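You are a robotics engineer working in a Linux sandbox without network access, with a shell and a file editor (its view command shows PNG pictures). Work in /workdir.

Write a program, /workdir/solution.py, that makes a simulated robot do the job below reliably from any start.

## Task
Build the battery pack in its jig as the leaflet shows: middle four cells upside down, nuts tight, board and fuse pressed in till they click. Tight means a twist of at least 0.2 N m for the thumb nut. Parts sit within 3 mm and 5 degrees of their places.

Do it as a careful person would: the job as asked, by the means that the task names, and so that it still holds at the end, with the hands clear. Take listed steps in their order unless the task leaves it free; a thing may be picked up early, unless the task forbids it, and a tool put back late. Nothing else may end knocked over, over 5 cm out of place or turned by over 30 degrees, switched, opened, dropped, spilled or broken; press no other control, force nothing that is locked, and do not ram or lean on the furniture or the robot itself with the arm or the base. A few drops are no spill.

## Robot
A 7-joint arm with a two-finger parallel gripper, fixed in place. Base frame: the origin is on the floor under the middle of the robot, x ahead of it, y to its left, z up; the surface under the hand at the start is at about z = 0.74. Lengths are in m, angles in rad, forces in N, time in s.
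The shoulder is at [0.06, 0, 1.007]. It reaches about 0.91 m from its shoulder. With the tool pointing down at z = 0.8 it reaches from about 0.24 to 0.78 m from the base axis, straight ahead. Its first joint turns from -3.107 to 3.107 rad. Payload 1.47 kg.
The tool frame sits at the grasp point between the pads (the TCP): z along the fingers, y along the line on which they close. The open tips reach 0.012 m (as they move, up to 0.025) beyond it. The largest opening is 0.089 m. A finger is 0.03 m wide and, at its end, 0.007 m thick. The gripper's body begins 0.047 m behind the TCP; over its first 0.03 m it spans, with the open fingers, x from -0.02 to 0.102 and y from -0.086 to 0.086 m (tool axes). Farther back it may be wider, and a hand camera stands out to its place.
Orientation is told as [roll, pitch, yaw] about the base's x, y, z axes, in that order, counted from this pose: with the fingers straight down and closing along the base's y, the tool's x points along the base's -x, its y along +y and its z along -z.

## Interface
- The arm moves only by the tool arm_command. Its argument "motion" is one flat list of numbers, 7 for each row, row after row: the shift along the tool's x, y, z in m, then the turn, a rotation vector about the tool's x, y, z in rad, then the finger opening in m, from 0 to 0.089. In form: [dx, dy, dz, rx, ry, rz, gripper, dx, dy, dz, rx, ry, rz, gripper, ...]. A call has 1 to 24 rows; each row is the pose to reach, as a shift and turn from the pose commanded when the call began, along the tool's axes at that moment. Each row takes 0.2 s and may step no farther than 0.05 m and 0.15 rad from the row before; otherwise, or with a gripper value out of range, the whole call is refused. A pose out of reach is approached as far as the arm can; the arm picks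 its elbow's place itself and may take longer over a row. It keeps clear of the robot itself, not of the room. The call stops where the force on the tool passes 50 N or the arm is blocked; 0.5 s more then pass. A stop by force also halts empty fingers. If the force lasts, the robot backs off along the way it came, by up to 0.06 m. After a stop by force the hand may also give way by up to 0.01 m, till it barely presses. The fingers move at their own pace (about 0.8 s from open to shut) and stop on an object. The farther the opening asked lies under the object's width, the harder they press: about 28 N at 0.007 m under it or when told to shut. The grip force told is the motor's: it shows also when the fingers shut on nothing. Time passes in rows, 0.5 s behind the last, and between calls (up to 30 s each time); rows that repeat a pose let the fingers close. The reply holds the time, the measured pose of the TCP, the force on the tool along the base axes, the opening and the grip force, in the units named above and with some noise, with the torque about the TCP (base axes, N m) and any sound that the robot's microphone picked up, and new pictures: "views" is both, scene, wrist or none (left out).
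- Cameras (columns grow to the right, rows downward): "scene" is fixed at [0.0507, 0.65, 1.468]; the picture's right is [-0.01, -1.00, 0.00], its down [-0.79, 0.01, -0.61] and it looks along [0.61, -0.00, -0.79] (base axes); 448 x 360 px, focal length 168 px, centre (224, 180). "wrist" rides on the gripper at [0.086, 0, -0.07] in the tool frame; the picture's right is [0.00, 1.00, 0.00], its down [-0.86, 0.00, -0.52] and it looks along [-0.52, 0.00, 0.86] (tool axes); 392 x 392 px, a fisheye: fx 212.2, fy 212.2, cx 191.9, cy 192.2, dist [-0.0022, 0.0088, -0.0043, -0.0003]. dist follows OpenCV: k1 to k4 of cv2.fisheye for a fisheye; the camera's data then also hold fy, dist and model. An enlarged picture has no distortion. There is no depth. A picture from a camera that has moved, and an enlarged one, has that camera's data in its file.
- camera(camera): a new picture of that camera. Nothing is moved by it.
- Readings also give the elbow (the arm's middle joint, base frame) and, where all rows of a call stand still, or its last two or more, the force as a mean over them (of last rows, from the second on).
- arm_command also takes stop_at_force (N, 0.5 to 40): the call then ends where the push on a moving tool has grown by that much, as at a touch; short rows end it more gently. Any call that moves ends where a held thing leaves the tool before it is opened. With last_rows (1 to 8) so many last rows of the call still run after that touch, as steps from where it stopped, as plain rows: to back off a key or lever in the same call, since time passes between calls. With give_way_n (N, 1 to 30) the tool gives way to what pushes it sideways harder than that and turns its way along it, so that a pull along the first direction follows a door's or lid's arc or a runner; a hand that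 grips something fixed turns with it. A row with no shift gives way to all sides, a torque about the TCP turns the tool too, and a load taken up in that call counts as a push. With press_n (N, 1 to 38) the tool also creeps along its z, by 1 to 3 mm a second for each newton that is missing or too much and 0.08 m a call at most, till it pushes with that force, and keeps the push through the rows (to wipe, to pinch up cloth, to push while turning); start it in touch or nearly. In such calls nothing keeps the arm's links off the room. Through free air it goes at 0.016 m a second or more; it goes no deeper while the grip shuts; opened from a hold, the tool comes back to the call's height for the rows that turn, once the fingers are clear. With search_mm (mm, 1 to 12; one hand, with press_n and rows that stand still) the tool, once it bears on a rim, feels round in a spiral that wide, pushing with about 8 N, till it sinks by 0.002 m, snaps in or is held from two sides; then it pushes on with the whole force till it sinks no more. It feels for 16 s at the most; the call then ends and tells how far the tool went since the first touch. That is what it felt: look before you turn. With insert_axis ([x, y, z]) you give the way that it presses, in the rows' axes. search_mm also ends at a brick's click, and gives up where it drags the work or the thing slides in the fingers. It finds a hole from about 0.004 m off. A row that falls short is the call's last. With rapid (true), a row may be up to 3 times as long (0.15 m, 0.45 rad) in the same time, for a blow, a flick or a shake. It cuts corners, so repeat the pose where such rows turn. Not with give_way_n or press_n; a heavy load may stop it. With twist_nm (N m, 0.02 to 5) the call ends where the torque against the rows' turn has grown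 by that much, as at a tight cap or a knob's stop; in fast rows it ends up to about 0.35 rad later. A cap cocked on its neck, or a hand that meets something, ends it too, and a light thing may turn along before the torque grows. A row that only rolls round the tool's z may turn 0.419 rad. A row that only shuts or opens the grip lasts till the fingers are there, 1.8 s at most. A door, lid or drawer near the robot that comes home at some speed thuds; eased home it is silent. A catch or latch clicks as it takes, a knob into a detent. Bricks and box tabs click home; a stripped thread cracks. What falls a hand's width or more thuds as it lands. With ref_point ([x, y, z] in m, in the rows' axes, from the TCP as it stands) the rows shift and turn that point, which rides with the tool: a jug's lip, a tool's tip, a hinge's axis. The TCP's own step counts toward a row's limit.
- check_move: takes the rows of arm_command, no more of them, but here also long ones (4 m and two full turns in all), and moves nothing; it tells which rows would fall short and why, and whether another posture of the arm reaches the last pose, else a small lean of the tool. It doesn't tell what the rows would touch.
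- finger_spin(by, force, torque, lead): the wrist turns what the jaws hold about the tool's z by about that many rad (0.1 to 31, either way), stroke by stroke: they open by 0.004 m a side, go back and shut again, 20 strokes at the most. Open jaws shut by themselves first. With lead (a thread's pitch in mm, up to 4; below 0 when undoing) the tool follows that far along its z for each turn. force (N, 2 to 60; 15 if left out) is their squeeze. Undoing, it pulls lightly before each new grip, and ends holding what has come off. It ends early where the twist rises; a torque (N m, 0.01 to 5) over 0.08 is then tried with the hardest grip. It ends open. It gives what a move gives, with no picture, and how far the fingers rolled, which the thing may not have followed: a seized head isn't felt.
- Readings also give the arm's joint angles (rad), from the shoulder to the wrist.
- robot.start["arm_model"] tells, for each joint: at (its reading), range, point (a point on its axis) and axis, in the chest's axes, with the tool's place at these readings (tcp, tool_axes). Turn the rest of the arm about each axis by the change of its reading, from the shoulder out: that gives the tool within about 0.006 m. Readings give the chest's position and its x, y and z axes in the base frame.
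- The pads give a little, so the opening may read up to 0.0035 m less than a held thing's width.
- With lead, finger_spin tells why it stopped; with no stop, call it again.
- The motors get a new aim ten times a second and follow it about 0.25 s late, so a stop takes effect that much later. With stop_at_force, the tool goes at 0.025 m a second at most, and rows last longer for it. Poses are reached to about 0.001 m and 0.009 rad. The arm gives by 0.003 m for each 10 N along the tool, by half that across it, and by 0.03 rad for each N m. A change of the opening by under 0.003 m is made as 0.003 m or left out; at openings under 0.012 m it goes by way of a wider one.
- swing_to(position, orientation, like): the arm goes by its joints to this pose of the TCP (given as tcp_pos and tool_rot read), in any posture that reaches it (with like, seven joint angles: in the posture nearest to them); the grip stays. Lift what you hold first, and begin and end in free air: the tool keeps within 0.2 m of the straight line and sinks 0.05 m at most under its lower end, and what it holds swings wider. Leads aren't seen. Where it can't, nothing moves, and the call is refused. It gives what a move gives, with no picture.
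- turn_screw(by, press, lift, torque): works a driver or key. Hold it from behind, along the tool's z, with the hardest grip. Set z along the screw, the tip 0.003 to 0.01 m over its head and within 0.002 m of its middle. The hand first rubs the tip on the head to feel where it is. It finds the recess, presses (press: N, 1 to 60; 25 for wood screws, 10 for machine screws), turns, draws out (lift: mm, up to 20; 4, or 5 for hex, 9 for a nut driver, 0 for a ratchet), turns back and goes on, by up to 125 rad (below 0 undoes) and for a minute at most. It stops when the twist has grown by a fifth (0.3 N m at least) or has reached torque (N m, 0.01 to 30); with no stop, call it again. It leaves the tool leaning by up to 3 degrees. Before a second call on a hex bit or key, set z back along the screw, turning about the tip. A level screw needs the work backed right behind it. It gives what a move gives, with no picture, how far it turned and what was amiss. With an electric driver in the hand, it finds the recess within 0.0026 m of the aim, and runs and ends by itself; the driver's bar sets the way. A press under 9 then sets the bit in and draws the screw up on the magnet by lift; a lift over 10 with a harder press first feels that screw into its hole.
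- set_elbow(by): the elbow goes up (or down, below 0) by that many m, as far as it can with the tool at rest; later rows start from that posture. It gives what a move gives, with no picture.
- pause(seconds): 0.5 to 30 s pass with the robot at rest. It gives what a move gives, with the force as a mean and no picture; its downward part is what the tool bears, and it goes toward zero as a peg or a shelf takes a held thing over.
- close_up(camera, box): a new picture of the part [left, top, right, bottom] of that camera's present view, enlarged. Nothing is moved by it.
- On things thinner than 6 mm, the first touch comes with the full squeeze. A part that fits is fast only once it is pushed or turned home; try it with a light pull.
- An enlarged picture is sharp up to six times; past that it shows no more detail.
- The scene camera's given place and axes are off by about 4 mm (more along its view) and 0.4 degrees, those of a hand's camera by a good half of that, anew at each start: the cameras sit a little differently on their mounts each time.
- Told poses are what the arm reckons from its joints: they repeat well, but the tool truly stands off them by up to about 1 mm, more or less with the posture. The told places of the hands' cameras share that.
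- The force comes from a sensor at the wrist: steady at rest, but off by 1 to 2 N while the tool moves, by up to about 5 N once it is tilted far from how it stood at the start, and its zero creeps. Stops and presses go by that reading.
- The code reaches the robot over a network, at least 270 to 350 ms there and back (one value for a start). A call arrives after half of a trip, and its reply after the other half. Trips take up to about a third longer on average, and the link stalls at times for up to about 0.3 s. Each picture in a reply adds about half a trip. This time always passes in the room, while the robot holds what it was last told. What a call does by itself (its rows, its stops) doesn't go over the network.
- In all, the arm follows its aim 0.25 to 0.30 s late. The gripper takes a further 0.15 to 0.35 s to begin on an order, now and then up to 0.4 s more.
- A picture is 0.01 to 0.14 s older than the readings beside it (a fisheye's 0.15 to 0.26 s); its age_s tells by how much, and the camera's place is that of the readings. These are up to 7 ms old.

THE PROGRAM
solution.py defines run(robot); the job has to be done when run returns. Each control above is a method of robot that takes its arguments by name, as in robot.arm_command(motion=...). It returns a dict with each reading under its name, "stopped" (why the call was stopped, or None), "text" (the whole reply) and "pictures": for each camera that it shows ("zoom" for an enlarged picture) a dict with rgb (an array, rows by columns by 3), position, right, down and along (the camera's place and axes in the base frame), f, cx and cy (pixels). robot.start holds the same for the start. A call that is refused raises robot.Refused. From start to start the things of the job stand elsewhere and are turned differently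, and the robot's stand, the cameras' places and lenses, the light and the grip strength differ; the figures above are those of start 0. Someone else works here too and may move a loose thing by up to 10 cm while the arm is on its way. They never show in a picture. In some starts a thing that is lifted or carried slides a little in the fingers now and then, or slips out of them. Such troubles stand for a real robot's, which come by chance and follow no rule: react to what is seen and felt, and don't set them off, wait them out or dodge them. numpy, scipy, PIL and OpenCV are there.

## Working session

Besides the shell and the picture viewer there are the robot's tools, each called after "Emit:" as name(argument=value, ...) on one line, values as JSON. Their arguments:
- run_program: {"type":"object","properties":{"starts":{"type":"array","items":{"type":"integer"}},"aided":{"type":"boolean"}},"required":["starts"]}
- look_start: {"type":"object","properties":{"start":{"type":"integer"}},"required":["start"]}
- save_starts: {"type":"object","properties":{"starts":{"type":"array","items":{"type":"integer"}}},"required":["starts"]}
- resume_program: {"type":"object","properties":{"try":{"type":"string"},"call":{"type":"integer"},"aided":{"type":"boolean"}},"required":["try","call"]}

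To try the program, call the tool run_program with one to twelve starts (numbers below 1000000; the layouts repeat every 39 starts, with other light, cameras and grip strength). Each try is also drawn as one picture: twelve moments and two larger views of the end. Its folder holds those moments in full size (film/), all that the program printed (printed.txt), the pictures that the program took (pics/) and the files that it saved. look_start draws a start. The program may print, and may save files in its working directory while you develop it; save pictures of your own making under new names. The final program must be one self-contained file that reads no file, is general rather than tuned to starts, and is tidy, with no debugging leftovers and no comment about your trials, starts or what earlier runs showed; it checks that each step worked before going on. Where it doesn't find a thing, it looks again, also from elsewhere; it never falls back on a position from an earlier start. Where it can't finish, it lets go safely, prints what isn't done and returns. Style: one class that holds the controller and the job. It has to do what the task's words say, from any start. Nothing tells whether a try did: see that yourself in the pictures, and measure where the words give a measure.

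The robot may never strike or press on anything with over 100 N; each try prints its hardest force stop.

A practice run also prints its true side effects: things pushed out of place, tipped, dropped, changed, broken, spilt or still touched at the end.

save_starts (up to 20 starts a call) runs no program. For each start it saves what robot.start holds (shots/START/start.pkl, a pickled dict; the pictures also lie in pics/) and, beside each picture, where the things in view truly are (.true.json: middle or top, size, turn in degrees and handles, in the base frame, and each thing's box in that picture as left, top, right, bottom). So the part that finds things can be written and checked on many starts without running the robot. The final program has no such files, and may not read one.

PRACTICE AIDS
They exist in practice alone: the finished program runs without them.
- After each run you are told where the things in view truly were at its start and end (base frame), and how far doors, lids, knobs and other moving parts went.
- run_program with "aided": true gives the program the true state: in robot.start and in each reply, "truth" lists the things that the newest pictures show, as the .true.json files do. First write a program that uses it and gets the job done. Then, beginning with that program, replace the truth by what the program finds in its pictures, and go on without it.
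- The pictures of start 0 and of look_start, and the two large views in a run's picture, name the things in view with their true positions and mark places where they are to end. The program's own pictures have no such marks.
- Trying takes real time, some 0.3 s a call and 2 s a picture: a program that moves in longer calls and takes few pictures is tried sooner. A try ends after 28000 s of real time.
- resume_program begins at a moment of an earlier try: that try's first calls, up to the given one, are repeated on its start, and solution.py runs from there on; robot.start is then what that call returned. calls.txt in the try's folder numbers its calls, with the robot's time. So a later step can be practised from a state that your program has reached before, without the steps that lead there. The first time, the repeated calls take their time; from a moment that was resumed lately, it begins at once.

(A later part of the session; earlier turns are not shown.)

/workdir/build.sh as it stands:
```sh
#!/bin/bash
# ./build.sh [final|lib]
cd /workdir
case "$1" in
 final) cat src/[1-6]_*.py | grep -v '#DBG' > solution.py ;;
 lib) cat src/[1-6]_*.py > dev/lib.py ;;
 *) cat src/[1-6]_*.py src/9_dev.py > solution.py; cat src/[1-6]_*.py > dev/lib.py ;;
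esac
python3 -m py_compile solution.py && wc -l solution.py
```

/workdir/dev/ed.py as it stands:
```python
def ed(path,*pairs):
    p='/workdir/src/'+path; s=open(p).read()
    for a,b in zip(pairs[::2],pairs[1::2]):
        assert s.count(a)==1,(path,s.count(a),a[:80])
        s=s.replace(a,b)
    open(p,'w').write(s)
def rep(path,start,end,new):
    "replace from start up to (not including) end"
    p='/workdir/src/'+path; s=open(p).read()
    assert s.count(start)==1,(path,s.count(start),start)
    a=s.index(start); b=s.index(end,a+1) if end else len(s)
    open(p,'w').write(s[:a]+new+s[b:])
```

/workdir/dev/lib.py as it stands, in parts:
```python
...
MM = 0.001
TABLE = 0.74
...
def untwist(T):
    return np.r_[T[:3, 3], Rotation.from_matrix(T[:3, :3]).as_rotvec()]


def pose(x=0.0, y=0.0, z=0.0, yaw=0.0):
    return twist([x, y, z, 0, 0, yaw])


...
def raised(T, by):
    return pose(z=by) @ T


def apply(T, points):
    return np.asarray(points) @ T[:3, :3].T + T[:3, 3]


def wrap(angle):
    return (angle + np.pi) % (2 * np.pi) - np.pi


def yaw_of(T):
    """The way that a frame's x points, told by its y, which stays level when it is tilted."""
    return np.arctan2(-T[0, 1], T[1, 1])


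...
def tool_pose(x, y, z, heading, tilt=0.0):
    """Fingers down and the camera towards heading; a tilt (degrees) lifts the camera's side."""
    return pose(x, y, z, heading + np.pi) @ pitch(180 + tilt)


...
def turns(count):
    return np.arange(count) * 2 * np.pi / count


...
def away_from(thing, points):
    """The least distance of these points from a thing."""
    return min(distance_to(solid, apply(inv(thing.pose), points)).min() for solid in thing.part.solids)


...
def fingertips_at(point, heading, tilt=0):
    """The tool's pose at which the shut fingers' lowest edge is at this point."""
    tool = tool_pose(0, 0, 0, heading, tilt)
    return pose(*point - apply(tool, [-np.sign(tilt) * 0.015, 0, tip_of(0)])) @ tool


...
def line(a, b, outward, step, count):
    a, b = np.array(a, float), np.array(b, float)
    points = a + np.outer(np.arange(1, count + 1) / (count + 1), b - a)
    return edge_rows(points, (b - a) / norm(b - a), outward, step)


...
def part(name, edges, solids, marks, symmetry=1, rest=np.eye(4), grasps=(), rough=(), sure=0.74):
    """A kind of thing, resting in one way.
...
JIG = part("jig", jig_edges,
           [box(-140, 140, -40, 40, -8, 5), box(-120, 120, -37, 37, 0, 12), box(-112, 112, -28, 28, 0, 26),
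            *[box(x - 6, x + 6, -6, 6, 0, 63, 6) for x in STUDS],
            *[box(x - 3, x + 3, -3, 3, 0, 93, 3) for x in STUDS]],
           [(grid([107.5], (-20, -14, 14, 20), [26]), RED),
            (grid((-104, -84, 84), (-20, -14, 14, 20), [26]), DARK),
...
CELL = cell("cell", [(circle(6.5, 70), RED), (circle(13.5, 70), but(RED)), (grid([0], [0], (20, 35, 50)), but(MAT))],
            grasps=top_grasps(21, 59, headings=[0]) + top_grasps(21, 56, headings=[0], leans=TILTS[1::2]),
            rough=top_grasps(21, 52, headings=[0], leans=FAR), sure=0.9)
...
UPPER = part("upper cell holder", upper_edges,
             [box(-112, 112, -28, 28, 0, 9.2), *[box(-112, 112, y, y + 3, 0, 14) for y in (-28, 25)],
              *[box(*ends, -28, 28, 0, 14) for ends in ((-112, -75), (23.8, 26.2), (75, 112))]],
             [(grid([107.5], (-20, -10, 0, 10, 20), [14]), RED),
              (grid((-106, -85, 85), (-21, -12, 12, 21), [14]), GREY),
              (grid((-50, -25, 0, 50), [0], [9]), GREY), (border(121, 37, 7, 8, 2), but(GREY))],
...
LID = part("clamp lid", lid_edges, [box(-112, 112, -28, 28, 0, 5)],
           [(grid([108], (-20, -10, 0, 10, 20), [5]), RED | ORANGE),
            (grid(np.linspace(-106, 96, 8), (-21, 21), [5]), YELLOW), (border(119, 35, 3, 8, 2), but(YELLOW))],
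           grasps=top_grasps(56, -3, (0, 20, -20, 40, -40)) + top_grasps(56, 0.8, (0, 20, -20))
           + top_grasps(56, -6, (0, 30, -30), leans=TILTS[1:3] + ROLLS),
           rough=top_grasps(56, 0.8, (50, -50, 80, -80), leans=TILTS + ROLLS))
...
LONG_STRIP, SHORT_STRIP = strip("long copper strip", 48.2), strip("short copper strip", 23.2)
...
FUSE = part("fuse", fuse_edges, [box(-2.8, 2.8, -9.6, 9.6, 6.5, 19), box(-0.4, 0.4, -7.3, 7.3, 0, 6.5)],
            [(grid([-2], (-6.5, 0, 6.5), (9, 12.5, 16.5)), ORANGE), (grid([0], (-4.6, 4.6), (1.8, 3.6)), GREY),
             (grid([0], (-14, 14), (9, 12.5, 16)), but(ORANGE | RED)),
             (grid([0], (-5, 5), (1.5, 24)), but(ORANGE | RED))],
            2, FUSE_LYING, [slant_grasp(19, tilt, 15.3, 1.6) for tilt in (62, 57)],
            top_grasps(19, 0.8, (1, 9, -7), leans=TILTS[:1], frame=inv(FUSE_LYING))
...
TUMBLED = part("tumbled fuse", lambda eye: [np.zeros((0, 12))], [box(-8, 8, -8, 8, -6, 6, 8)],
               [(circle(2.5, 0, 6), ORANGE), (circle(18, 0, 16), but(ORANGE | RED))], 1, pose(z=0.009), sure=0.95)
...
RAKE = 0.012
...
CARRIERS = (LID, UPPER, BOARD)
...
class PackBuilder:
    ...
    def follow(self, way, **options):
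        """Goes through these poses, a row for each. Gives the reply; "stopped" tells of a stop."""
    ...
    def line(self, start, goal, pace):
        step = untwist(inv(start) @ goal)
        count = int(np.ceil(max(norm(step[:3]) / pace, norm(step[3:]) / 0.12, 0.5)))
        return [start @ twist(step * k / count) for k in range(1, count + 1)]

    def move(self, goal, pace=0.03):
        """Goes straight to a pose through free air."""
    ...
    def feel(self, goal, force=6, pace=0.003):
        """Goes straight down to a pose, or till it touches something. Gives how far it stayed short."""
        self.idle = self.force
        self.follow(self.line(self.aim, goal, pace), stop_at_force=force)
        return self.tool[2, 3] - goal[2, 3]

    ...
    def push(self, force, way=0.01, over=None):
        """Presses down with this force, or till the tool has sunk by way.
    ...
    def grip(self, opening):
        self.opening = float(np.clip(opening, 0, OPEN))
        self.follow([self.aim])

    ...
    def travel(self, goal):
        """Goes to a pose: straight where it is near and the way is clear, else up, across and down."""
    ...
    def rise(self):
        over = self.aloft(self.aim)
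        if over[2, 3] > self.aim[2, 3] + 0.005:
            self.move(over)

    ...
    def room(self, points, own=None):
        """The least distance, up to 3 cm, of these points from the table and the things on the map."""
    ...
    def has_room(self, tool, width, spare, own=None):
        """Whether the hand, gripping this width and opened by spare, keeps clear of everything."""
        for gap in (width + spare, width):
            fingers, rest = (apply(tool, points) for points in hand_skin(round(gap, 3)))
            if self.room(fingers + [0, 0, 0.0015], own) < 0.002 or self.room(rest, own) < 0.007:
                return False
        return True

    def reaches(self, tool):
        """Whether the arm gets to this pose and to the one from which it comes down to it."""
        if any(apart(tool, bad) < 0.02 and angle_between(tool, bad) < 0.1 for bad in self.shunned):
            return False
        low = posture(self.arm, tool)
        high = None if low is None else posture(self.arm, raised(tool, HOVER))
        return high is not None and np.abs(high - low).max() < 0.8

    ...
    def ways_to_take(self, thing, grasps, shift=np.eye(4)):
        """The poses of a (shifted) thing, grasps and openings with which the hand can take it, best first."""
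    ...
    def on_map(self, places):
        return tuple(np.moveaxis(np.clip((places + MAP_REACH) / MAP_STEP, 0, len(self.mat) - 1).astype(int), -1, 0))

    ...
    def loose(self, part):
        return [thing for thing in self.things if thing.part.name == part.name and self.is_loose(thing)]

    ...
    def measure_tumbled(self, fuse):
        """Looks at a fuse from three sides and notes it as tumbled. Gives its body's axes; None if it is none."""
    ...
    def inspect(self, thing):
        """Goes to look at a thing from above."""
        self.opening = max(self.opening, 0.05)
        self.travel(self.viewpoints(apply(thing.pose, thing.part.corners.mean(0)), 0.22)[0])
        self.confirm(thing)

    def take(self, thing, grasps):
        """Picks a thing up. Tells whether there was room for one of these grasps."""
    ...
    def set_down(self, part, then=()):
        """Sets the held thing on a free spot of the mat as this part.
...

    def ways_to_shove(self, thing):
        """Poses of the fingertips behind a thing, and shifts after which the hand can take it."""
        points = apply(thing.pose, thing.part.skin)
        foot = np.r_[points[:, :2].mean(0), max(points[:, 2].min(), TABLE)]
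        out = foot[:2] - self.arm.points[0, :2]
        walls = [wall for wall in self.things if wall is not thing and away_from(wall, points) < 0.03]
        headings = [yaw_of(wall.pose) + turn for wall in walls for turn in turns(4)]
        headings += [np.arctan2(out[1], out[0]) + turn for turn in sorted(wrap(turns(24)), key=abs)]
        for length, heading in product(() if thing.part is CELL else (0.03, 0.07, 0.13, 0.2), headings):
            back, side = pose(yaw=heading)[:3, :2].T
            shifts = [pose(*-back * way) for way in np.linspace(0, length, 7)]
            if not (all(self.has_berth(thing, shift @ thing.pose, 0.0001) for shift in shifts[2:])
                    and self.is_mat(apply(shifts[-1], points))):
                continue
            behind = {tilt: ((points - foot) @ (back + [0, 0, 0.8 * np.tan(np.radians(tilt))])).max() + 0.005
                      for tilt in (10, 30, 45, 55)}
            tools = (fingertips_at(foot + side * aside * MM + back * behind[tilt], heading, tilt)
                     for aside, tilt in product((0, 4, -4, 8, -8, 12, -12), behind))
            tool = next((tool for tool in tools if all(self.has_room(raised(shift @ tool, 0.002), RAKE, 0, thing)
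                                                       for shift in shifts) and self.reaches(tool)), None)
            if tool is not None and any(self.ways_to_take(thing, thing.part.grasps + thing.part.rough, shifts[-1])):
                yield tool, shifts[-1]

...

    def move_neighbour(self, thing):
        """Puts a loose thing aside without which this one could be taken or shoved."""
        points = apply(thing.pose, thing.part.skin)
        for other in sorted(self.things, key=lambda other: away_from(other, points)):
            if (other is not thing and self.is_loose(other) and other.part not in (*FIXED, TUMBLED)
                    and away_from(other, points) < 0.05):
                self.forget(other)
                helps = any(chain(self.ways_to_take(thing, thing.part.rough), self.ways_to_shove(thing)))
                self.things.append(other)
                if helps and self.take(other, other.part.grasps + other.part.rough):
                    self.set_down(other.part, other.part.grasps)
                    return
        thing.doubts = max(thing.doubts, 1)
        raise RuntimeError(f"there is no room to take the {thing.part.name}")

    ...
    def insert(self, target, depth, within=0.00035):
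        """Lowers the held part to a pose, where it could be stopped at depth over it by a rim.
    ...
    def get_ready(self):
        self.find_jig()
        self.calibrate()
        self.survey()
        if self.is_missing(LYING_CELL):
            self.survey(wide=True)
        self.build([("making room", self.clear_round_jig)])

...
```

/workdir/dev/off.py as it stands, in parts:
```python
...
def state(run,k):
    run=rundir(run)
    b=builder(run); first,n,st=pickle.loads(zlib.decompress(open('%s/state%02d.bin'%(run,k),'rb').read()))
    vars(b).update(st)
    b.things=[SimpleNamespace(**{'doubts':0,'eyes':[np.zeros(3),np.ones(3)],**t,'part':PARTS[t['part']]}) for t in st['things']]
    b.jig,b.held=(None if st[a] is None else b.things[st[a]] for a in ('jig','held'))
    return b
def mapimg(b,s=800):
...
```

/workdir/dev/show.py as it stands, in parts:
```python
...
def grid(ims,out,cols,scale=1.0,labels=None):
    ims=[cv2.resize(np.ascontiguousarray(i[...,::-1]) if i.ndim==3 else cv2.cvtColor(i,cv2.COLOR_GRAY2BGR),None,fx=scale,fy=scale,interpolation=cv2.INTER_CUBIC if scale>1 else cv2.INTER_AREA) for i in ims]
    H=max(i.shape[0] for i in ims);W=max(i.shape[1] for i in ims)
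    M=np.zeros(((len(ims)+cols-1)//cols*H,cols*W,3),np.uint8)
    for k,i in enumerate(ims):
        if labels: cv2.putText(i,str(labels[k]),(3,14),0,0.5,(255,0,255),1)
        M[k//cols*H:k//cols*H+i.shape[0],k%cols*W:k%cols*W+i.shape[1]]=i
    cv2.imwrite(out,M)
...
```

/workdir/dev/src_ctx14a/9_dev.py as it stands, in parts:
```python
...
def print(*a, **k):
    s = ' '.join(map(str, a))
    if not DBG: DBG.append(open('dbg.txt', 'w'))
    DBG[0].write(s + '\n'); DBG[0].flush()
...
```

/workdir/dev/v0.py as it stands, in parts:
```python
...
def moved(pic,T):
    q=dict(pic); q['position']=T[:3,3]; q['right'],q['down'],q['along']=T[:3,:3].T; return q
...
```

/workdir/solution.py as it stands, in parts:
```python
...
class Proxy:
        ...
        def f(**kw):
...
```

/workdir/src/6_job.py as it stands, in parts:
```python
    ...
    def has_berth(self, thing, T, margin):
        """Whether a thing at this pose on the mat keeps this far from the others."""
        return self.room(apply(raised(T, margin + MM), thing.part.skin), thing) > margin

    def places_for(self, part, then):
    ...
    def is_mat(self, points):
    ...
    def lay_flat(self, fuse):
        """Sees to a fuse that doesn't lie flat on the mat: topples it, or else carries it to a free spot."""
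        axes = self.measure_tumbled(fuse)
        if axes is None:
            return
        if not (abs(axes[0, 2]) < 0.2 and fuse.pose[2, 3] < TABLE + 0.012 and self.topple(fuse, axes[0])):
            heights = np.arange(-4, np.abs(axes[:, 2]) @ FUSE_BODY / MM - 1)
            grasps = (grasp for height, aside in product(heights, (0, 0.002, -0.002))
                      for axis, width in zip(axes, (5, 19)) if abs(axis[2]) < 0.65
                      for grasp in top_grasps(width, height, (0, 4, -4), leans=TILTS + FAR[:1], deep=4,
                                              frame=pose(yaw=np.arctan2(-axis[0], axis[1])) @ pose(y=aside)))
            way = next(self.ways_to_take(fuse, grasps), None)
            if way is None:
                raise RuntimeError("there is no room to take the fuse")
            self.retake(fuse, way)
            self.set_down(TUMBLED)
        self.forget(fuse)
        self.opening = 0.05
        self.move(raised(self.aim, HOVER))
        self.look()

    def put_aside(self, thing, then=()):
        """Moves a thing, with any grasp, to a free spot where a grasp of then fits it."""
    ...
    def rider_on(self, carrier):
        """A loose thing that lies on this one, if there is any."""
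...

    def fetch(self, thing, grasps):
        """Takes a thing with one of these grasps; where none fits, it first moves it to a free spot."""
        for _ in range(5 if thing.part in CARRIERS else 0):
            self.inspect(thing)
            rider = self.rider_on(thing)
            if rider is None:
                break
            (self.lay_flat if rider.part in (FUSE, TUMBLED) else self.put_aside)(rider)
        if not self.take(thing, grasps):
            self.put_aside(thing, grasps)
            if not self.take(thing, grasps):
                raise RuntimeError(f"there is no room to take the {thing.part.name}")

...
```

```bash
cd /workdir; ls runs/056_start63 runs/056_start63/pics | tail -30; cat runs/055_start63/dbg.txt | head -32 | cut -c1-200; python3 - <<'EOF'
import sys,glob,cv2; sys.path.insert(0,'dev')
from show import grid
fs=sorted(glob.glob('runs/056_start63/pics/*.png'))[-6:]
grid([cv2.resize(cv2.imread(f),(784,784))[...,::-1] for f in fs],'pics/a.png',3,0.6,[f.split('/')[-1] for f in fs])
EOF
```

```text
runs/056_start63:
calls.txt
d0401_measure_0.jpg
d0407_measure_0.jpg
dbg.txt
film
film.png
fits.pkl
fits.txt
log.txt
pics
printed.txt
solution.py
truth.pkl

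runs/056_start63/pics:
480_wrist.json
480_wrist.png
482_zoom.json
482_zoom.png
487_wrist.json
487_wrist.png
489_zoom.json
489_zoom.png
496_zoom.json
496_zoom.png
497_wrist.json
497_wrist.png
== step 0 finding the jig and the parts call 0 t 0 cpu 1
mount [ 0.7   2.48  4.41  5.79 -0.35  0.88] own [0.16 0.13 0.15 0.04 0.09 0.1 ]
  [21] jig jig share 0.88 change [-0.9 -1.8  0.5] [-0.  -0.   0.1] at [0.3962 0.3816 0.791 ]
== step 1 cell 1 call 53 t 92.5 cpu 15
   insert cell drop 0.0 probe 0 0 short -0.0001
== step 2 cell 2 call 75 t 133.6 cpu 16
   insert cell drop 0.0 probe 0 0 short 0.0004
== step 3 cell 3 call 97 t 173.6 cpu 17
   insert cell drop 0.012 probe 0 0 short -0.0001
== step 4 cell 4 call 118 t 210.9 cpu 19
   insert cell drop 0.012 probe 0 0 short -0.0
== step 5 cell 5 call 139 t 250.0 cpu 20
   insert lying cell drop 0.0 probe 0 0 short -0.0001
== step 6 cell 6 call 182 t 334.1 cpu 24
  REFUSED 214 swing_to it found no way there; nothing moved
   insert lying cell drop 0.01 probe 0 0 short 0.0008
== step 7 cell 7 call 226 t 420.0 cpu 28
   insert lying cell drop 0.0 probe 0 0 short 0.0003
== step 8 cell 8 call 269 t 505.5 cpu 32
  REFUSED 301 swing_to it found no way there; nothing moved
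   insert lying cell drop 0.011 probe 0 0 short -0.0001
== step 9 cell 9 call 313 t 594.2 cpu 36
   insert cell drop 0.012 probe 0 0 short -0.0003
== step 10 cell 10 call 334 t 633.5 cpu 38
   insert cell drop 0.012 probe 0 0 short 0.0005
== step 11 cell 11 call 355 t 672.2 cpu 39
   insert cell drop 0.012 probe 0 0 short -0.0003
== step 12 cell 12 call 376 t 712.5 cpu 40
   insert cell drop 0.012 probe 0 0 short -0.0005
== step 13 upper cell holder call 397 t 748.0 cpu 42
   tumbled 415 [[0.12, 0.588, 0.8, 0.53], [0.135, -0.808, 0.574, 0.018], [0.984, 0.039, -0.176, 0.753]] 0.0002012333585983612
upper cell holder: the fingers didn't close on the tumbled fuse
```

View /workdir/pics/a.png

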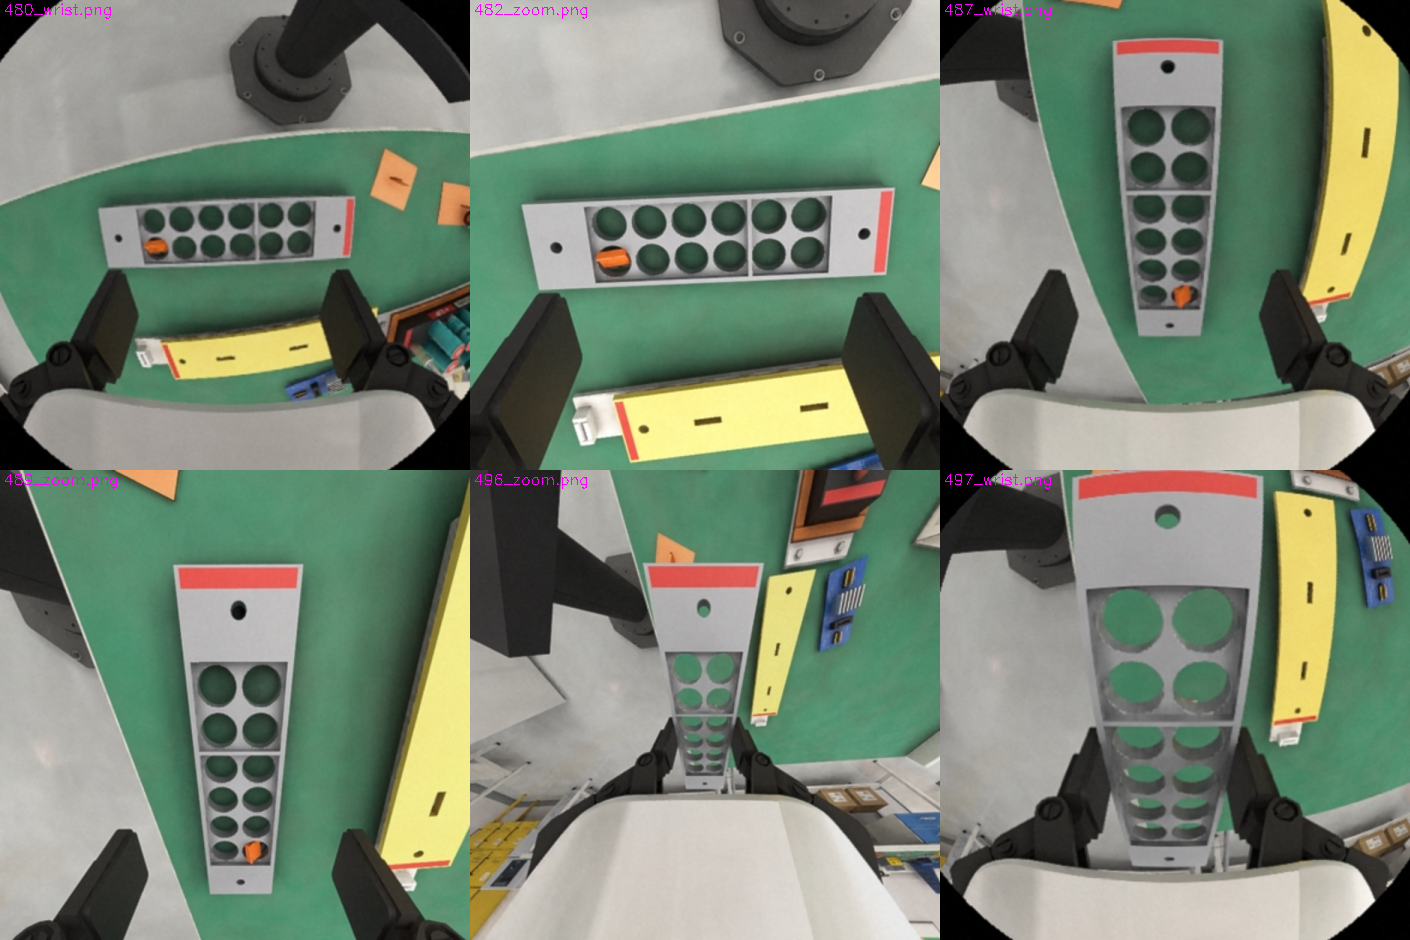

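```bash
cd /workdir && grep -n "step 16" -A30 runs/055_start68/dbg.txt | cut -c1-200 | head -40; cp runs/055_start68/film.png pics/a.png
```

```text
41:== step 16 lid call 500 t 876.4 cpu 41
42-  [517] swing_to [0.3727, 0.4058, 0.8979] F [-1.3, 1.3, -0.8] gap 0.0437 {'stopped': 'the held thing left the tool; the commanded pose is now the measured one'}
43-lid: the clamp lid slipped out of the fingers
44-lid: there is no room to take the clamp lid
45-lid: there is no room to take the clamp lid
46-lid: there is no room to take the clamp lid
47-lid: there is no room to take the clamp lid
48-lid: there is no room to take the clamp lid
49-lid: there is no room to take the clamp lid
50-== end call 592 t 1065.2 cpu 133
51-   cells 0
```

View /workdir/pics/a.png

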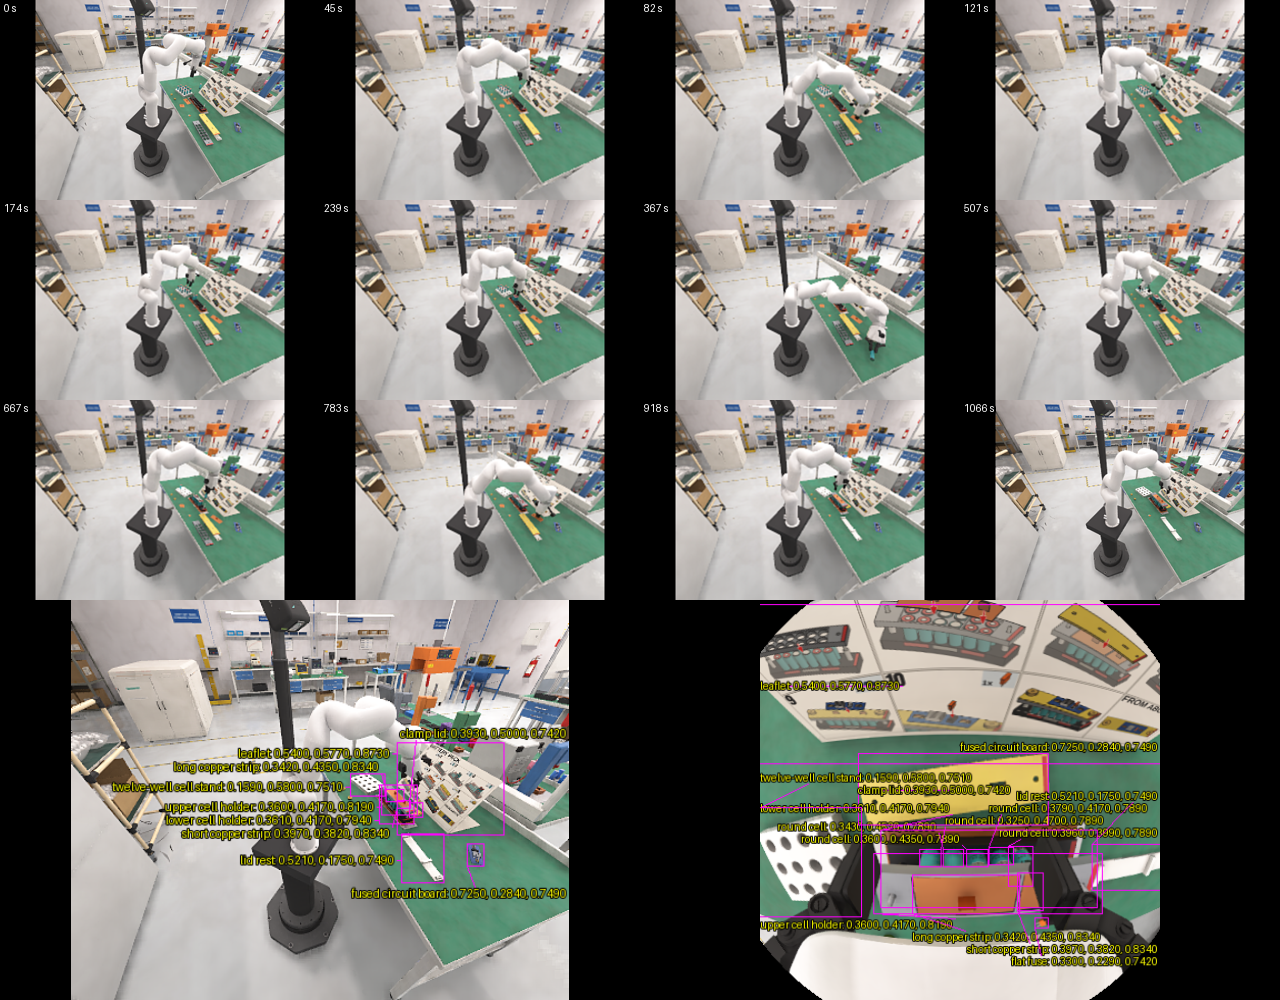

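```bash
cd /workdir && ./build.sh lib >/dev/null; ./lg.sh 55.68 517 560 | cut -c1-160 | grep -v pause; cat > dev/t_lid.py <<'EOF'
from off import *
b=state('55.68',16)
for t in b.things:
    if not t.in_pack or t.part is JIG: print(t.part.name, apply(inv(b.jig.pose),t.pose[:3,3]).round(3), round(np.degrees(wrap(yaw_of(t.pose)-yaw_of(b.jig.pose)))))
lid=b.loose(LID)[0]; lid.pose=pose(0.393,0.5,TABLE,np.radians(-37))
t=time.time(); print(len(list(b.ways_to_take(lid,LID.grasps+LID.rough))), time.time()-t)
t=time.time(); w=next(b.ways_to_shove(lid),None); print(w, time.time()-t)
im,px=mapimg(b); cv2.imwrite('/workdir/pics/a.png',im)
EOF
cd dev && python3 t_lid.py
```

```text
517 swing  op None [0.3727, 0.4058, 0.8979] [0, 0, 135] F [-1.3, 1.3, -0.8] gap 0.0437 the held thing left the tool; the commanded pose is now the  
518 arm_c rows=1  op 0.044 [0.376, 0.4026, 0.8979] [0, 0, 135] F [-0.2, 0.4, -0.5] gap 0.0437  
519 arm_c rows=1  op 0.089 [0.376, 0.4027, 0.8979] [0, 0, 135] F [-0.3, 0.5, -0.4] gap 0.0889  
520 camera
# new clamp lid 0.75 [0.393 0.501 0.74 ] -37
521 arm_c rows=3  op 0.089 [0.3823, 0.3973, 0.9394] [0, 15, 135] F [0.0, 0.7, -0.6] gap 0.0889  
522 camera
523 swing  op None [0.3413, 0.4372, 0.932] [0, 0, -45] F [-0.2, 0.6, -0.5] gap 0.0889  
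524 camera
525 swing  op None [0.41, 0.437, 0.9317] [0, 0, -135] F [0.2, 0.6, -0.8] gap 0.0889  
526 camera
527 arm_c rows=4  op 0.089 [0.3907, 0.4982, 0.8626] [0, 15, -135] F [0.2, 0.9, -0.5] gap 0.0889  
528 camera
530 close_up
531 arm_c rows=1  op 0.089 [0.3902, 0.4981, 0.863] [0, 15, -135] F [0.0, 0.6, -0.7] gap 0.0889  
532 camera
534 close_up
535 arm_c rows=1  op 0.089 [0.3899, 0.4967, 0.8907] [0, 15, -135] F [0.4, 0.6, -0.9] gap 0.0889  
536 arm_c rows=1  op 0.089 [0.3899, 0.497, 0.8907] [0, 15, -135] F [0.1, 0.7, -0.7] gap 0.0889  
537 camera
538 arm_c rows=1  op 0.089 [0.3895, 0.4974, 0.8635] [0, 15, -135] F [-0.3, 0.8, -0.4] gap 0.0889  
539 camera
541 close_up
542 arm_c rows=1  op 0.089 [0.3901, 0.4976, 0.8631] [0, 15, -135] F [-0.1, 0.7, -0.5] gap 0.0889  
543 camera
545 close_up
546 arm_c rows=1  op 0.089 [0.3898, 0.4966, 0.8894] [0, 15, -135] F [-0.2, 0.9, -0.8] gap 0.0889  
547 arm_c rows=1  op 0.089 [0.3902, 0.4973, 0.8901] [0, 15, -135] F [-0.1, 0.7, -0.6] gap 0.0889  
548 camera
549 arm_c rows=1  op 0.089 [0.3909, 0.4979, 0.8636] [0, 15, -135] F [0.1, 0.4, -0.4] gap 0.0889  
550 camera
552 close_up
553 arm_c rows=1  op 0.089 [0.3907, 0.4975, 0.8631] [0, 15, -135] F [-0.1, 0.7, -0.6] gap 0.0889  
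554 camera
556 close_up
557 arm_c rows=1  op 0.089 [0.3901, 0.4971, 0.8896] [0, 15, -135] F [0.2, 0.6, -0.7] gap 0.0889  
558 arm_c rows=1  op 0.089 [0.3904, 0.4973, 0.8899] [0, 15, -135] F [-0.1, 0.6, -0.5] gap 0.0889  
559 camera
560 arm_c rows=1  op 0.089 [0.3895, 0.4973, 0.8628] [0, 15, -135] F [0.0, 0.8, -0.7] gap 0.0889  
jig [0. 0. 0.] 0
tray [-0.256 -0.027 -0.009] -168
leaflet [ 0.018  0.145 -0.009] 0
clamp lid [ 0.256 -0.057  0.009] -3
lid rest [ 0.256 -0.057  0.009] -3
circuit board [ 0.351  0.163 -0.009] 143
fuse [ 0.104 -0.16  -0.007] 34
thumb nut [-0.249 -0.189 -0.009] 45
thumb nut [-0.152 -0.188 -0.009] 45
0 2.1999893188476562
None 5.087630987167358
```

```bash
cd /workdir && cat > dev/h14.py <<'EOF'
def hook(b):
    b.get_ready()
    lid = b.loose(LID)[0]
    b.take(lid, LID.grasps); b.set_down(LID); b.rise()
    for part, point, tilt in ((LID, (-0.08, 0, 0.005), 0), (LID, (0.08, 0, 0.005), 30), (UPPER, (-0.085, 0, 0.014), 0), (LONG_STRIP, (0.03, 0, 0.0015), 0)):
        th = b.loose(part)[0]
        b.inspect(th)
        T = th.pose
        way = np.sign(point[0]) * T[:3, 0] * 0.03
        tools = [fingertips_at(apply(T, point), yaw_of(T) + turn, tilt) for turn in turns(4)]
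        tool = next((t for t in tools if b.reaches(t) and b.has_room(raised(t, 0.003), 0, 0, th)), None)
        if tool is None: print('none', part.name); continue
        b.grip(0); b.travel(raised(tool, 0.02))
        short = b.feel(raised(tool, -0.004), 3, 0.002)
        b.push(10)
        F0 = b.force.copy()
        b.follow(b.line(b.aim, pose(*way) @ b.aim, 0.004))
        F1 = b.force.copy()
        b.move(raised(b.aim, 0.04))
        th.pose = pose(*way) @ T
        try: b.inspect(th)
        except RuntimeError as e: print(e)
        th = b.loose(part)[0]
        print('drag', part.name, tilt, round(short, 4), F0, F1, untwist(inv(T) @ th.pose).round(3))
EOF
./mk.py --hook dev/h14.py
```

```text
ok 2386
```

Emit:
run_program(starts=[29,26,7], aided=true)

```text
start 29: the program crashed; ended at 241 s after 148 calls; force stops 0; side effects: none; picture: runs/057_start29/film.png
truly, at the start (base frame, m): round cell middle [0.084, 0.578, 0.779], turned -103.0 degrees; round cell middle [0.119, 0.556, 0.779], turned -56.0 degrees; round cell middle [0.154, 0.533, 0.779], turned -9.0 degrees; round cell middle [0.19, 0.51, 0.779], turned -102.0 degrees; round cell middle [0.106, 0.614, 0.779], turned -55.0 degrees; round cell middle [0.142, 0.591, 0.779], turned -8.0 degrees; round cell middle [0.177, 0.569, 0.779], turned -101.0 degrees; round cell middle [0.212, 0.546, 0.779], turned -54.0 degrees; round cell middle [0.318, 0.764, 0.775], turned -113.0 degrees; round cell middle [0.164, 0.627, 0.779], turned -100.0 degrees; round cell middle [0.2, 0.604, 0.779], turned -53.0 degrees; round cell middle [0.235, 0.581, 0.779], turned -6.0 degrees; upper cell holder middle [0.468, 0.092, 0.747], turned -50.0 degrees; long copper strip middle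 [0.248, 0.427, 0.75], turned -41.0 degrees; short copper strip middle [0.223, 0.331, 0.75], turned 117.0 degrees; clamp lid middle [0.501, 0.197, 0.76], turned -48.0 degrees
truly, at the end (base frame, m): round cell middle [0.084, 0.578, 0.779], turned -103.0 degrees; round cell middle [0.106, 0.614, 0.779], turned -55.0 degrees; round cell middle [0.142, 0.591, 0.779], turned -8.0 degrees; round cell middle [0.177, 0.569, 0.779], turned -101.0 degrees; round cell middle [0.318, 0.764, 0.775], turned -113.0 degrees; round cell middle [0.164, 0.627, 0.779], turned -100.0 degrees; round cell middle [0.2, 0.604, 0.779], turned -53.0 degrees; round cell middle [0.235, 0.581, 0.779], turned -6.0 degrees; upper cell holder middle [0.451, 0.116, 0.747], turned -49.0 degrees; long copper strip middle [0.551, 0.322, 0.75], turned -47.0 degrees; short copper strip middle [0.223, 0.331, 0.75], turned 117.0 degrees; clamp lid middle [0.663, 0.164, 0.742], turned -45.0 degrees; fused circuit board middle [0.725, 0.284, 0.749], turned 97.0 degrees; flat fuse middle [0.33, 0.229, 0.742], turned 164.0 degrees; lid rest middle [0.521, 0.175, 0.749], turned -48.0 degrees; lower cell holder middle [0.361, 0.417, 0.794], turned -45.0 degrees
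[43] making room: the long copper strip slipped out of the fingers
[108] drag clamp lid 0 0.0036 [-2.7 -0.5  8.4] [ 0.5 -0.7  6.7] [-0.029  0.001 -0.    -0.     0.     0.008]
[126] drag clamp lid 30 0.004 [-2.4  0.5  8.9] [0.7 1.  6.9] [ 0.031  0.001  0.    -0.     0.    -0.002]
[144] drag upper cell holder 0 0.0038 [-2.1 -0.4  9.6] [0.4 0.6 7.8] [-0.03   0.002  0.    -0.     0.     0.011]
Traceback (most recent call last):
  File "solution.py", line 2345, in run
    return HOOK(b)
  File "solution.py", line 2367, in hook
    b.inspect(th)
    ~~~~~~~~~^^^^
  File "solution.py", line 1619, in inspect
    self.confirm(thing)
    ~~~~~~~~~~~~^^^^^^^
  File "solution.py", line 1609, in confirm
    raise RuntimeError(f"the {thing.part.name} isn't where it was")
RuntimeError: the long copper strip isn't where it was

start 26: the program ran to its end; ended at 201 s after 125 calls; force stops 0; side effects: none; picture: runs/057_start26/film.png
truly, at the start (base frame, m): round cell middle [0.113, 0.648, 0.779], turned -115.0 degrees; round cell middle [0.143, 0.618, 0.779], turned -68.0 degrees; round cell middle [0.173, 0.588, 0.779], turned -21.0 degrees; round cell middle [0.202, 0.559, 0.779], turned -114.0 degrees; round cell middle [0.143, 0.677, 0.779], turned -67.0 degrees; round cell middle [0.173, 0.648, 0.779], turned -20.0 degrees; round cell middle [0.202, 0.618, 0.779], turned -113.0 degrees; round cell middle [0.232, 0.588, 0.779], turned -66.0 degrees; round cell middle [0.283, 0.767, 0.775], turned -47.0 degrees; round cell middle [0.202, 0.677, 0.779], turned -112.0 degrees; round cell middle [0.232, 0.648, 0.779], turned -65.0 degrees; round cell middle [0.346, 0.655, 0.775], turned -159.0 degrees; upper cell holder middle [0.621, 0.024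, 0.747], turned -81.0 degrees; long copper strip middle [0.282, 0.375, 0.75], turned 155.0 degrees; short copper strip middle [0.481, 0.536, 0.75], turned -5.0 degrees; clamp lid middle [0.427, 0.235, 0.76], turned -19.0 degrees
truly, at the end (base frame, m): round cell middle [0.113, 0.648, 0.779], turned -115.0 degrees; round cell middle [0.143, 0.618, 0.779], turned -68.0 degrees; round cell middle [0.173, 0.588, 0.779], turned -21.0 degrees; round cell middle [0.202, 0.559, 0.779], turned -114.0 degrees; round cell middle [0.143, 0.677, 0.779], turned -67.0 degrees; round cell middle [0.173, 0.648, 0.779], turned -20.0 degrees; round cell middle [0.202, 0.618, 0.779], turned -113.0 degrees; round cell middle [0.232, 0.588, 0.779], turned -66.0 degrees; round cell middle [0.283, 0.767, 0.775], turned -47.0 degrees; round cell middle [0.202, 0.677, 0.779], turned -112.0 degrees; round cell middle [0.232, 0.648, 0.779], turned -65.0 degrees; round cell middle [0.346, 0.655, 0.775], turned -159.0 degrees; upper cell holder middle [0.665, -0.019, 0.747], turned -81.0 degrees; long copper strip middle [0.256, 0.387, 0.75], turned 155.0 degrees; short copper strip middle [0.481, 0.536, 0.75], turned -5.0 degrees; clamp lid middle [0.014, 0.597, 0.742], turned 86.0 degrees
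[64] drag clamp lid 0 0.004 [ 0.2 -2.1  8. ] [0.  2.7 5.5] [-0.03  -0.     0.     0.     0.     0.001]
[83] drag clamp lid 30 0.0038 [-1.2 -2.6  8. ] [-0.9 -2.5  7.5] [ 0.031  0.005  0.    -0.    -0.    -0.069]
[105] the upper cell holder isn't where it was
[105] drag upper cell holder 0 -0.0005 [-3.3  0.1  9.3] [-0.5 -4.7  9. ] [ 0.051  0.037 -0.    -0.     0.    -0.001]
[125] drag long copper strip 0 0.0039 [-0.2 -1.2  8.7] [ 1.8 -0.7  7.8] [ 0.029 -0.001 -0.     0.    -0.    -0.001]

start 7: the program ran to its end; ended at 200 s after 123 calls; force stops 0; side effects: none; picture: runs/057_start7/film.png
truly, at the start (base frame, m): round cell middle [0.061, 0.583, 0.779], turned -121.0 degrees; round cell middle [0.087, 0.551, 0.779], turned -74.0 degrees; round cell middle [0.114, 0.518, 0.779], turned -27.0 degrees; round cell middle [0.141, 0.486, 0.779], turned -120.0 degrees; round cell middle [0.093, 0.61, 0.779], turned -73.0 degrees; round cell middle [0.12, 0.577, 0.779], turned -26.0 degrees; round cell middle [0.146, 0.545, 0.779], turned -119.0 degrees; round cell middle [0.173, 0.513, 0.779], turned -72.0 degrees; round cell middle [0.263, 0.645, 0.775], turned 132.0 degrees; round cell middle [0.288, 0.582, 0.775], turned 99.0 degrees; round cell middle [0.179, 0.572, 0.779], turned -71.0 degrees; round cell middle [0.205, 0.539, 0.779], turned -24.0 degrees; upper cell holder middle [0.561, -0.024, 0.747], turned -55.0 degrees; long copper strip middle [0.264, 0.358, 0.75], turned -94.0 degrees; short copper strip middle [0.416, 0.468, 0.75], turned 135.0 degrees; clamp lid middle [0.519, 0.209, 0.76], turned -40.0 degrees
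truly, at the end (base frame, m): round cell middle [0.061, 0.583, 0.779], turned -121.0 degrees; round cell middle [0.087, 0.551, 0.779], turned -74.0 degrees; round cell middle [0.114, 0.518, 0.779], turned -27.0 degrees; round cell middle [0.141, 0.486, 0.779], turned -120.0 degrees; round cell middle [0.093, 0.61, 0.779], turned -73.0 degrees; round cell middle [0.12, 0.577, 0.779], turned -26.0 degrees; round cell middle [0.146, 0.545, 0.779], turned -119.0 degrees; round cell middle [0.173, 0.513, 0.779], turned -72.0 degrees; round cell middle [0.263, 0.645, 0.775], turned 132.0 degrees; round cell middle [0.288, 0.582, 0.775], turned 99.0 degrees; round cell middle [0.179, 0.572, 0.779], turned -71.0 degrees; round cell middle [0.205, 0.539, 0.779], turned -24.0 degrees; upper cell holder middle [0.545, -0.001, 0.747], turned -55.0 degrees; long copper strip middle [0.264, 0.385, 0.75], turned -97.0 degrees; short copper strip middle [0.416, 0.468, 0.75], turned 135.0 degrees; clamp lid middle [0.568, 0.324, 0.742], turned -60.0 degrees
[68] drag clamp lid 0 0.0039 [-1.8 -0.7  7.3] [ 1.4 -2.1  7. ] [-0.028  0.002 -0.     0.    -0.     0.006]
[85] drag clamp lid 30 0.0038 [-2.   0.1  7.7] [-0.5  3.   6.6] [ 0.03   0.001 -0.    -0.    -0.    -0.014]
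[103] drag upper cell holder 0 0.0043 [-2.4  0.4  7.4] [ 1.  -1.9  6.6] [-0.028  0.     0.     0.    -0.     0.005]
[123] drag long copper strip 0 0.0039 [-0.7 -1.1  8.2] [-1.3 -5.  10.6] [ 0.027  0.002 -0.    -0.    -0.    -0.043]
```

```bash
cd /workdir/dev && cat ed.py && cat > e.py <<'EOF'
from ed import *
rep('6_job.py', '    def ways_to_shove(self, thing):', '    def move_neighbour(self, thing):', '''    def tips_on(self, thing):
        """Poses of the shut fingertips on top of a thing, unless it is round."""
        for share, (middle, half, _) in product((0, 0.8, -0.8) if thing.part.symmetry else (), thing.part.solids):
            place = apply(thing.pose, middle + share * half * np.eye(3)[half.argmax()])
            top = place + [0, 0, np.abs(thing.pose[2, :3]) @ half]
            for tilt, turn in product((0, 25, 45), turns(4)):
                tool = fingertips_at(top, yaw_of(thing.pose) + turn, tilt)
                if self.has_room(raised(tool, 0.002), 0, 0):
                    yield tool

    def tips_behind(self, points, heading):
        """Poses of the fingertips on the mat from which they can push these points this way."""
        foot = np.r_[points[:, :2].mean(0), max(points[:, 2].min(), TABLE)]
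        ahead, side = pose(yaw=heading)[:3, :2].T
        for aside, tilt in product((0, 4, -4, 8, -8, 12, -12), (10, 30, 45, 55)):
            behind = ((points - foot) @ ([0, 0, 0.8 * np.tan(np.radians(tilt))] - ahead)).max() + 0.005
            yield fingertips_at(foot + side * aside * MM - ahead * behind, heading + np.pi, -tilt)

    def ways_to_shove(self, thing):
        pass

''')
EOF
cd .. && git -C . status 2>/dev/null | head -2; python3 - <<'EOF'
import sys; sys.path.insert(0,'/workdir/dev')
from lib import *
np.set_printoptions(suppress=True,precision=3)
print(tool_pose(0,0,0,0,30)); print(fingertips_at(np.zeros(3),0,30))
EOF
```

```text
def ed(path,*pairs):
    p='/workdir/src/'+path; s=open(p).read()
    for a,b in zip(pairs[::2],pairs[1::2]):
        assert s.count(a)==1,(path,s.count(a),a[:80])
        s=s.replace(a,b)
    open(p,'w').write(s)
def rep(path,start,end,new):
    "replace from start up to (not including) end"
    p='/workdir/src/'+path; s=open(p).read()
    assert s.count(start)==1,(path,s.count(start),start)
    a=s.index(start); b=s.index(end,a+1) if end else len(s)
    open(p,'w').write(s[:a]+new+s[b:])
[[ 0.866 -0.     0.5    0.   ]
 [-0.    -1.    -0.     0.   ]
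 [ 0.5    0.    -0.866  0.   ]
 [ 0.     0.     0.     1.   ]]
[[ 0.866 -0.     0.5    0.001]
 [-0.    -1.    -0.    -0.   ]
 [ 0.5    0.    -0.866  0.029]
 [ 0.     0.     0.     1.   ]]
```

```bash
cd /workdir/dev && cat > e.py <<'EOF'
from ed import *
rep('6_job.py', '    def ways_to_shove(self, thing):', '    def move_neighbour(self, thing):', '''    def tips_on(self, thing):
        """Poses of the shut fingertips on top of a thing, unless it is round."""
        for share, (middle, half, _) in product((0, 0.8, -0.8) if thing.part.symmetry else (), thing.part.solids):
            place = apply(thing.pose, middle + share * half * np.eye(3)[half.argmax()])
            top = place + [0, 0, np.abs(thing.pose[2, :3]) @ half]
            for tilt, turn in product((0, 25, 45), turns(4)):
                tool = fingertips_at(top, yaw_of(thing.pose) + turn, tilt)
                if self.has_room(raised(tool, 0.002), 0, 0):
                    yield tool

    def ways_to_shove(self, thing):
        """Poses and openings of the fingers behind or on a thing, and shifts after which the hand can take it."""
        points, on_top = apply(thing.pose, thing.part.skin), list(self.tips_on(thing))
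        foot = np.r_[points[:, :2].mean(0), max(points[:, 2].min(), TABLE)]
        out = foot[:2] - self.arm.points[0, :2]
        walls = [wall for wall in self.things if wall is not thing and away_from(wall, points) < 0.03]
        headings = [yaw_of(wall.pose) + turn for wall in walls for turn in turns(4)]
        headings += [np.arctan2(out[1], out[0]) + turn for turn in sorted(wrap(turns(24)), key=abs)]
        for length, heading in product(() if thing.part is CELL else (0.03, 0.07, 0.13, 0.2), headings):
            back, side = pose(yaw=heading)[:3, :2].T
            shifts = [pose(*-back * way) for way in np.linspace(0, length, 7)]
            if not (all(self.has_berth(thing, shift @ thing.pose, 0.0001) for shift in shifts[2:])
                    and self.is_mat(apply(shifts[-1], points))):
                continue
            behind = {tilt: ((points - foot) @ (back + [0, 0, 0.8 * np.tan(np.radians(tilt))])).max() + 0.005
                      for tilt in (10, 30, 45, 55)}
            rakes = ((fingertips_at(foot + side * aside * MM + back * behind[tilt], heading, tilt), RAKE)
                     for aside, tilt in product((0, 4, -4, 8, -8, 12, -12), behind))
            way = next(((tool, opening) for tool, opening in chain(rakes, product(on_top, [0]))
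                        if all(self.has_room(raised(shift @ tool, 0.002), opening, 0, thing) for shift in shifts)
                        and self.reaches(tool) and self.reaches(shifts[-1] @ tool)), None)
            if way and any(self.ways_to_take(thing, thing.part.grasps + thing.part.rough, shifts[-1])):
                yield *way, shifts[-1]

    def shove(self, thing):
        """Rakes or drags a thing over the mat with the fingertips, to where the hand can take it."""
        way = next(self.ways_to_shove(thing), None)
        if way is None:
            self.move_neighbour(thing)
            return
        tool, opening, shift = way
        self.grip(opening)
        self.travel(raised(tool, 0.025))
        if self.feel(raised(tool, -0.003), 3, 0.002) < 0.005:
            start = raised(self.aim, 0.002 if opening else -0.0025)
            self.follow([start, start])
            self.follow(self.line(start, shift @ start, 0.004), stop_at_force=8 if opening else 12)
            thing.pose = pose(*(self.tool - start)[:2, 3] * (0.85 if opening else 1)) @ thing.pose
        else:
            self.shunned.append(tool)
        self.move(self.aim @ pose(z=-0.03), 0.01)
        self.inspect(thing)

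''')
ed('6_job.py', '''        return self.room(apply(raised(T, margin + MM), thing.part.skin), thing) > margin
''', '''        points = apply(raised(T, margin + MM), thing.part.skin)
        return self.room(points, thing) > margin and all(away_from(fuse, points) > margin
                                                         for fuse in self.loose(TUMBLED) if fuse is not thing)
''',
'''        """Sees to a fuse that doesn't lie flat on the mat: topples it, or else carries it to a free spot."""
        axes = self.measure_tumbled(fuse)
        if axes is None:
            return
''', '''        """Sees to a fuse that doesn't lie flat on the mat: topples it, or else carries it to a free spot."""
        axes = self.measure_tumbled(fuse)
        if axes is None:
            return
''',
'''    def fetch(self, thing, grasps):
        """Takes a thing with one of these grasps; where none fits, it first moves it to a free spot."""
        for _ in range(5 if thing.part in CARRIERS else 0):
            self.inspect(thing)
            rider = self.rider_on(thing)
            if rider is None:
                break
            (self.lay_flat if rider.part in (FUSE, TUMBLED) else self.put_aside)(rider)
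        if not''', '''    def unload(self, carrier):
        """Clears a part of what lies on it. A fuse that is sunk too deep in a hole stays behind as the part is moved."""
        for _ in range(5):
            self.inspect(carrier)
            rider = self.rider_on(carrier)
            if rider is None:
                return
            try:
                (self.lay_flat if rider.part in (FUSE, TUMBLED) else self.put_aside)(rider)
            except RuntimeError:
                if not self.held and rider.part is TUMBLED and carrier.part is UPPER:
                    self.put_aside(carrier, UPPER.grasps)
                raise

    def fetch(self, thing, grasps):
        """Takes a thing with one of these grasps; where none fits, it first moves it to a free spot."""
        if thing.part in CARRIERS:
            self.unload(thing)
        if not''')
EOF
python3 e.py && cd .. && ./build.sh lib && cd dev && cat >> t_lid.py <<'EOF'
if w: print(apply(inv(lid.pose),w[0][:3,3]), w[0][:3,2], w[1], w[2][:3,3]@b.jig.pose[:3,:3])
EOF
python3 t_lid.py | tail -8
```

```text
2386 solution.py
clamp lid [ 0.256 -0.057  0.009] -3
lid rest [ 0.256 -0.057  0.009] -3
circuit board [ 0.351  0.163 -0.009] 143
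fuse [ 0.104 -0.16  -0.007] 34
thumb nut [-0.249 -0.189 -0.009] 45
thumb nut [-0.152 -0.188 -0.009] 45
0 2.1213319301605225
None 11.805922269821167
```

```bash
cd /workdir/dev && cat > t_lid2.py <<'EOF'
from off import *
b=state('55.68',16)
lid=b.loose(LID)[0]; lid.pose=pose(0.393,0.5,TABLE,np.radians(-37))
points=apply(lid.pose,LID.skin); on=list(b.tips_on(lid)); print(len(on))
for length in (0.03,0.07,0.13,0.2):
  for turn in (0,15,-15,90,180,165):
    back=-pose(yaw=yaw_of(b.jig.pose)+np.radians(turn))[:3,0]
    shifts=[pose(*-back*w) for w in np.linspace(0,length,7)]
    print(length,turn,all(b.has_berth(lid,s@lid.pose,0.0001) for s in shifts[2:]),b.mat[b.on_map(apply(shifts[-1],points)[:,:2])].mean().round(2),
      sum(all(b.has_room(raised(s@t,0.002),0,0,lid) for s in shifts) for t in on), any(b.ways_to_take(lid,LID.grasps+LID.rough,shifts[-1])))
im,px=mapimg(b); cv2.imwrite('/workdir/pics/a.png',im)
EOF
python3 t_lid2.py
```

```text
4
0.03 0 False 0.99 3 False
0.03 15 True 1.0 1 False
0.03 -15 False 0.97 1 False
0.03 90 False 0.96 1 False
0.03 180 True 1.0 4 False
0.03 165 True 1.0 2 False
0.07 0 False 1.0 3 False
0.07 15 True 1.0 0 False
0.07 -15 False 0.88 0 False
0.07 90 False 0.47 0 False
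0.07 180 False 0.96 3 False
0.07 165 False 1.0 1 False
0.13 0 False 1.0 3 False
0.13 15 False 0.92 0 False
0.13 -15 False 0.71 0 True
0.13 90 False 0.06 0 False
0.13 180 False 0.96 3 False
0.13 165 False 0.95 1 True
0.2 0 False 0.99 2 True
0.2 15 False 0.81 0 False
0.2 -15 False 0.69 0 True
0.2 90 False 0.0 0 False
0.2 180 False 1.0 2 False
0.2 165 False 0.86 1 True
```

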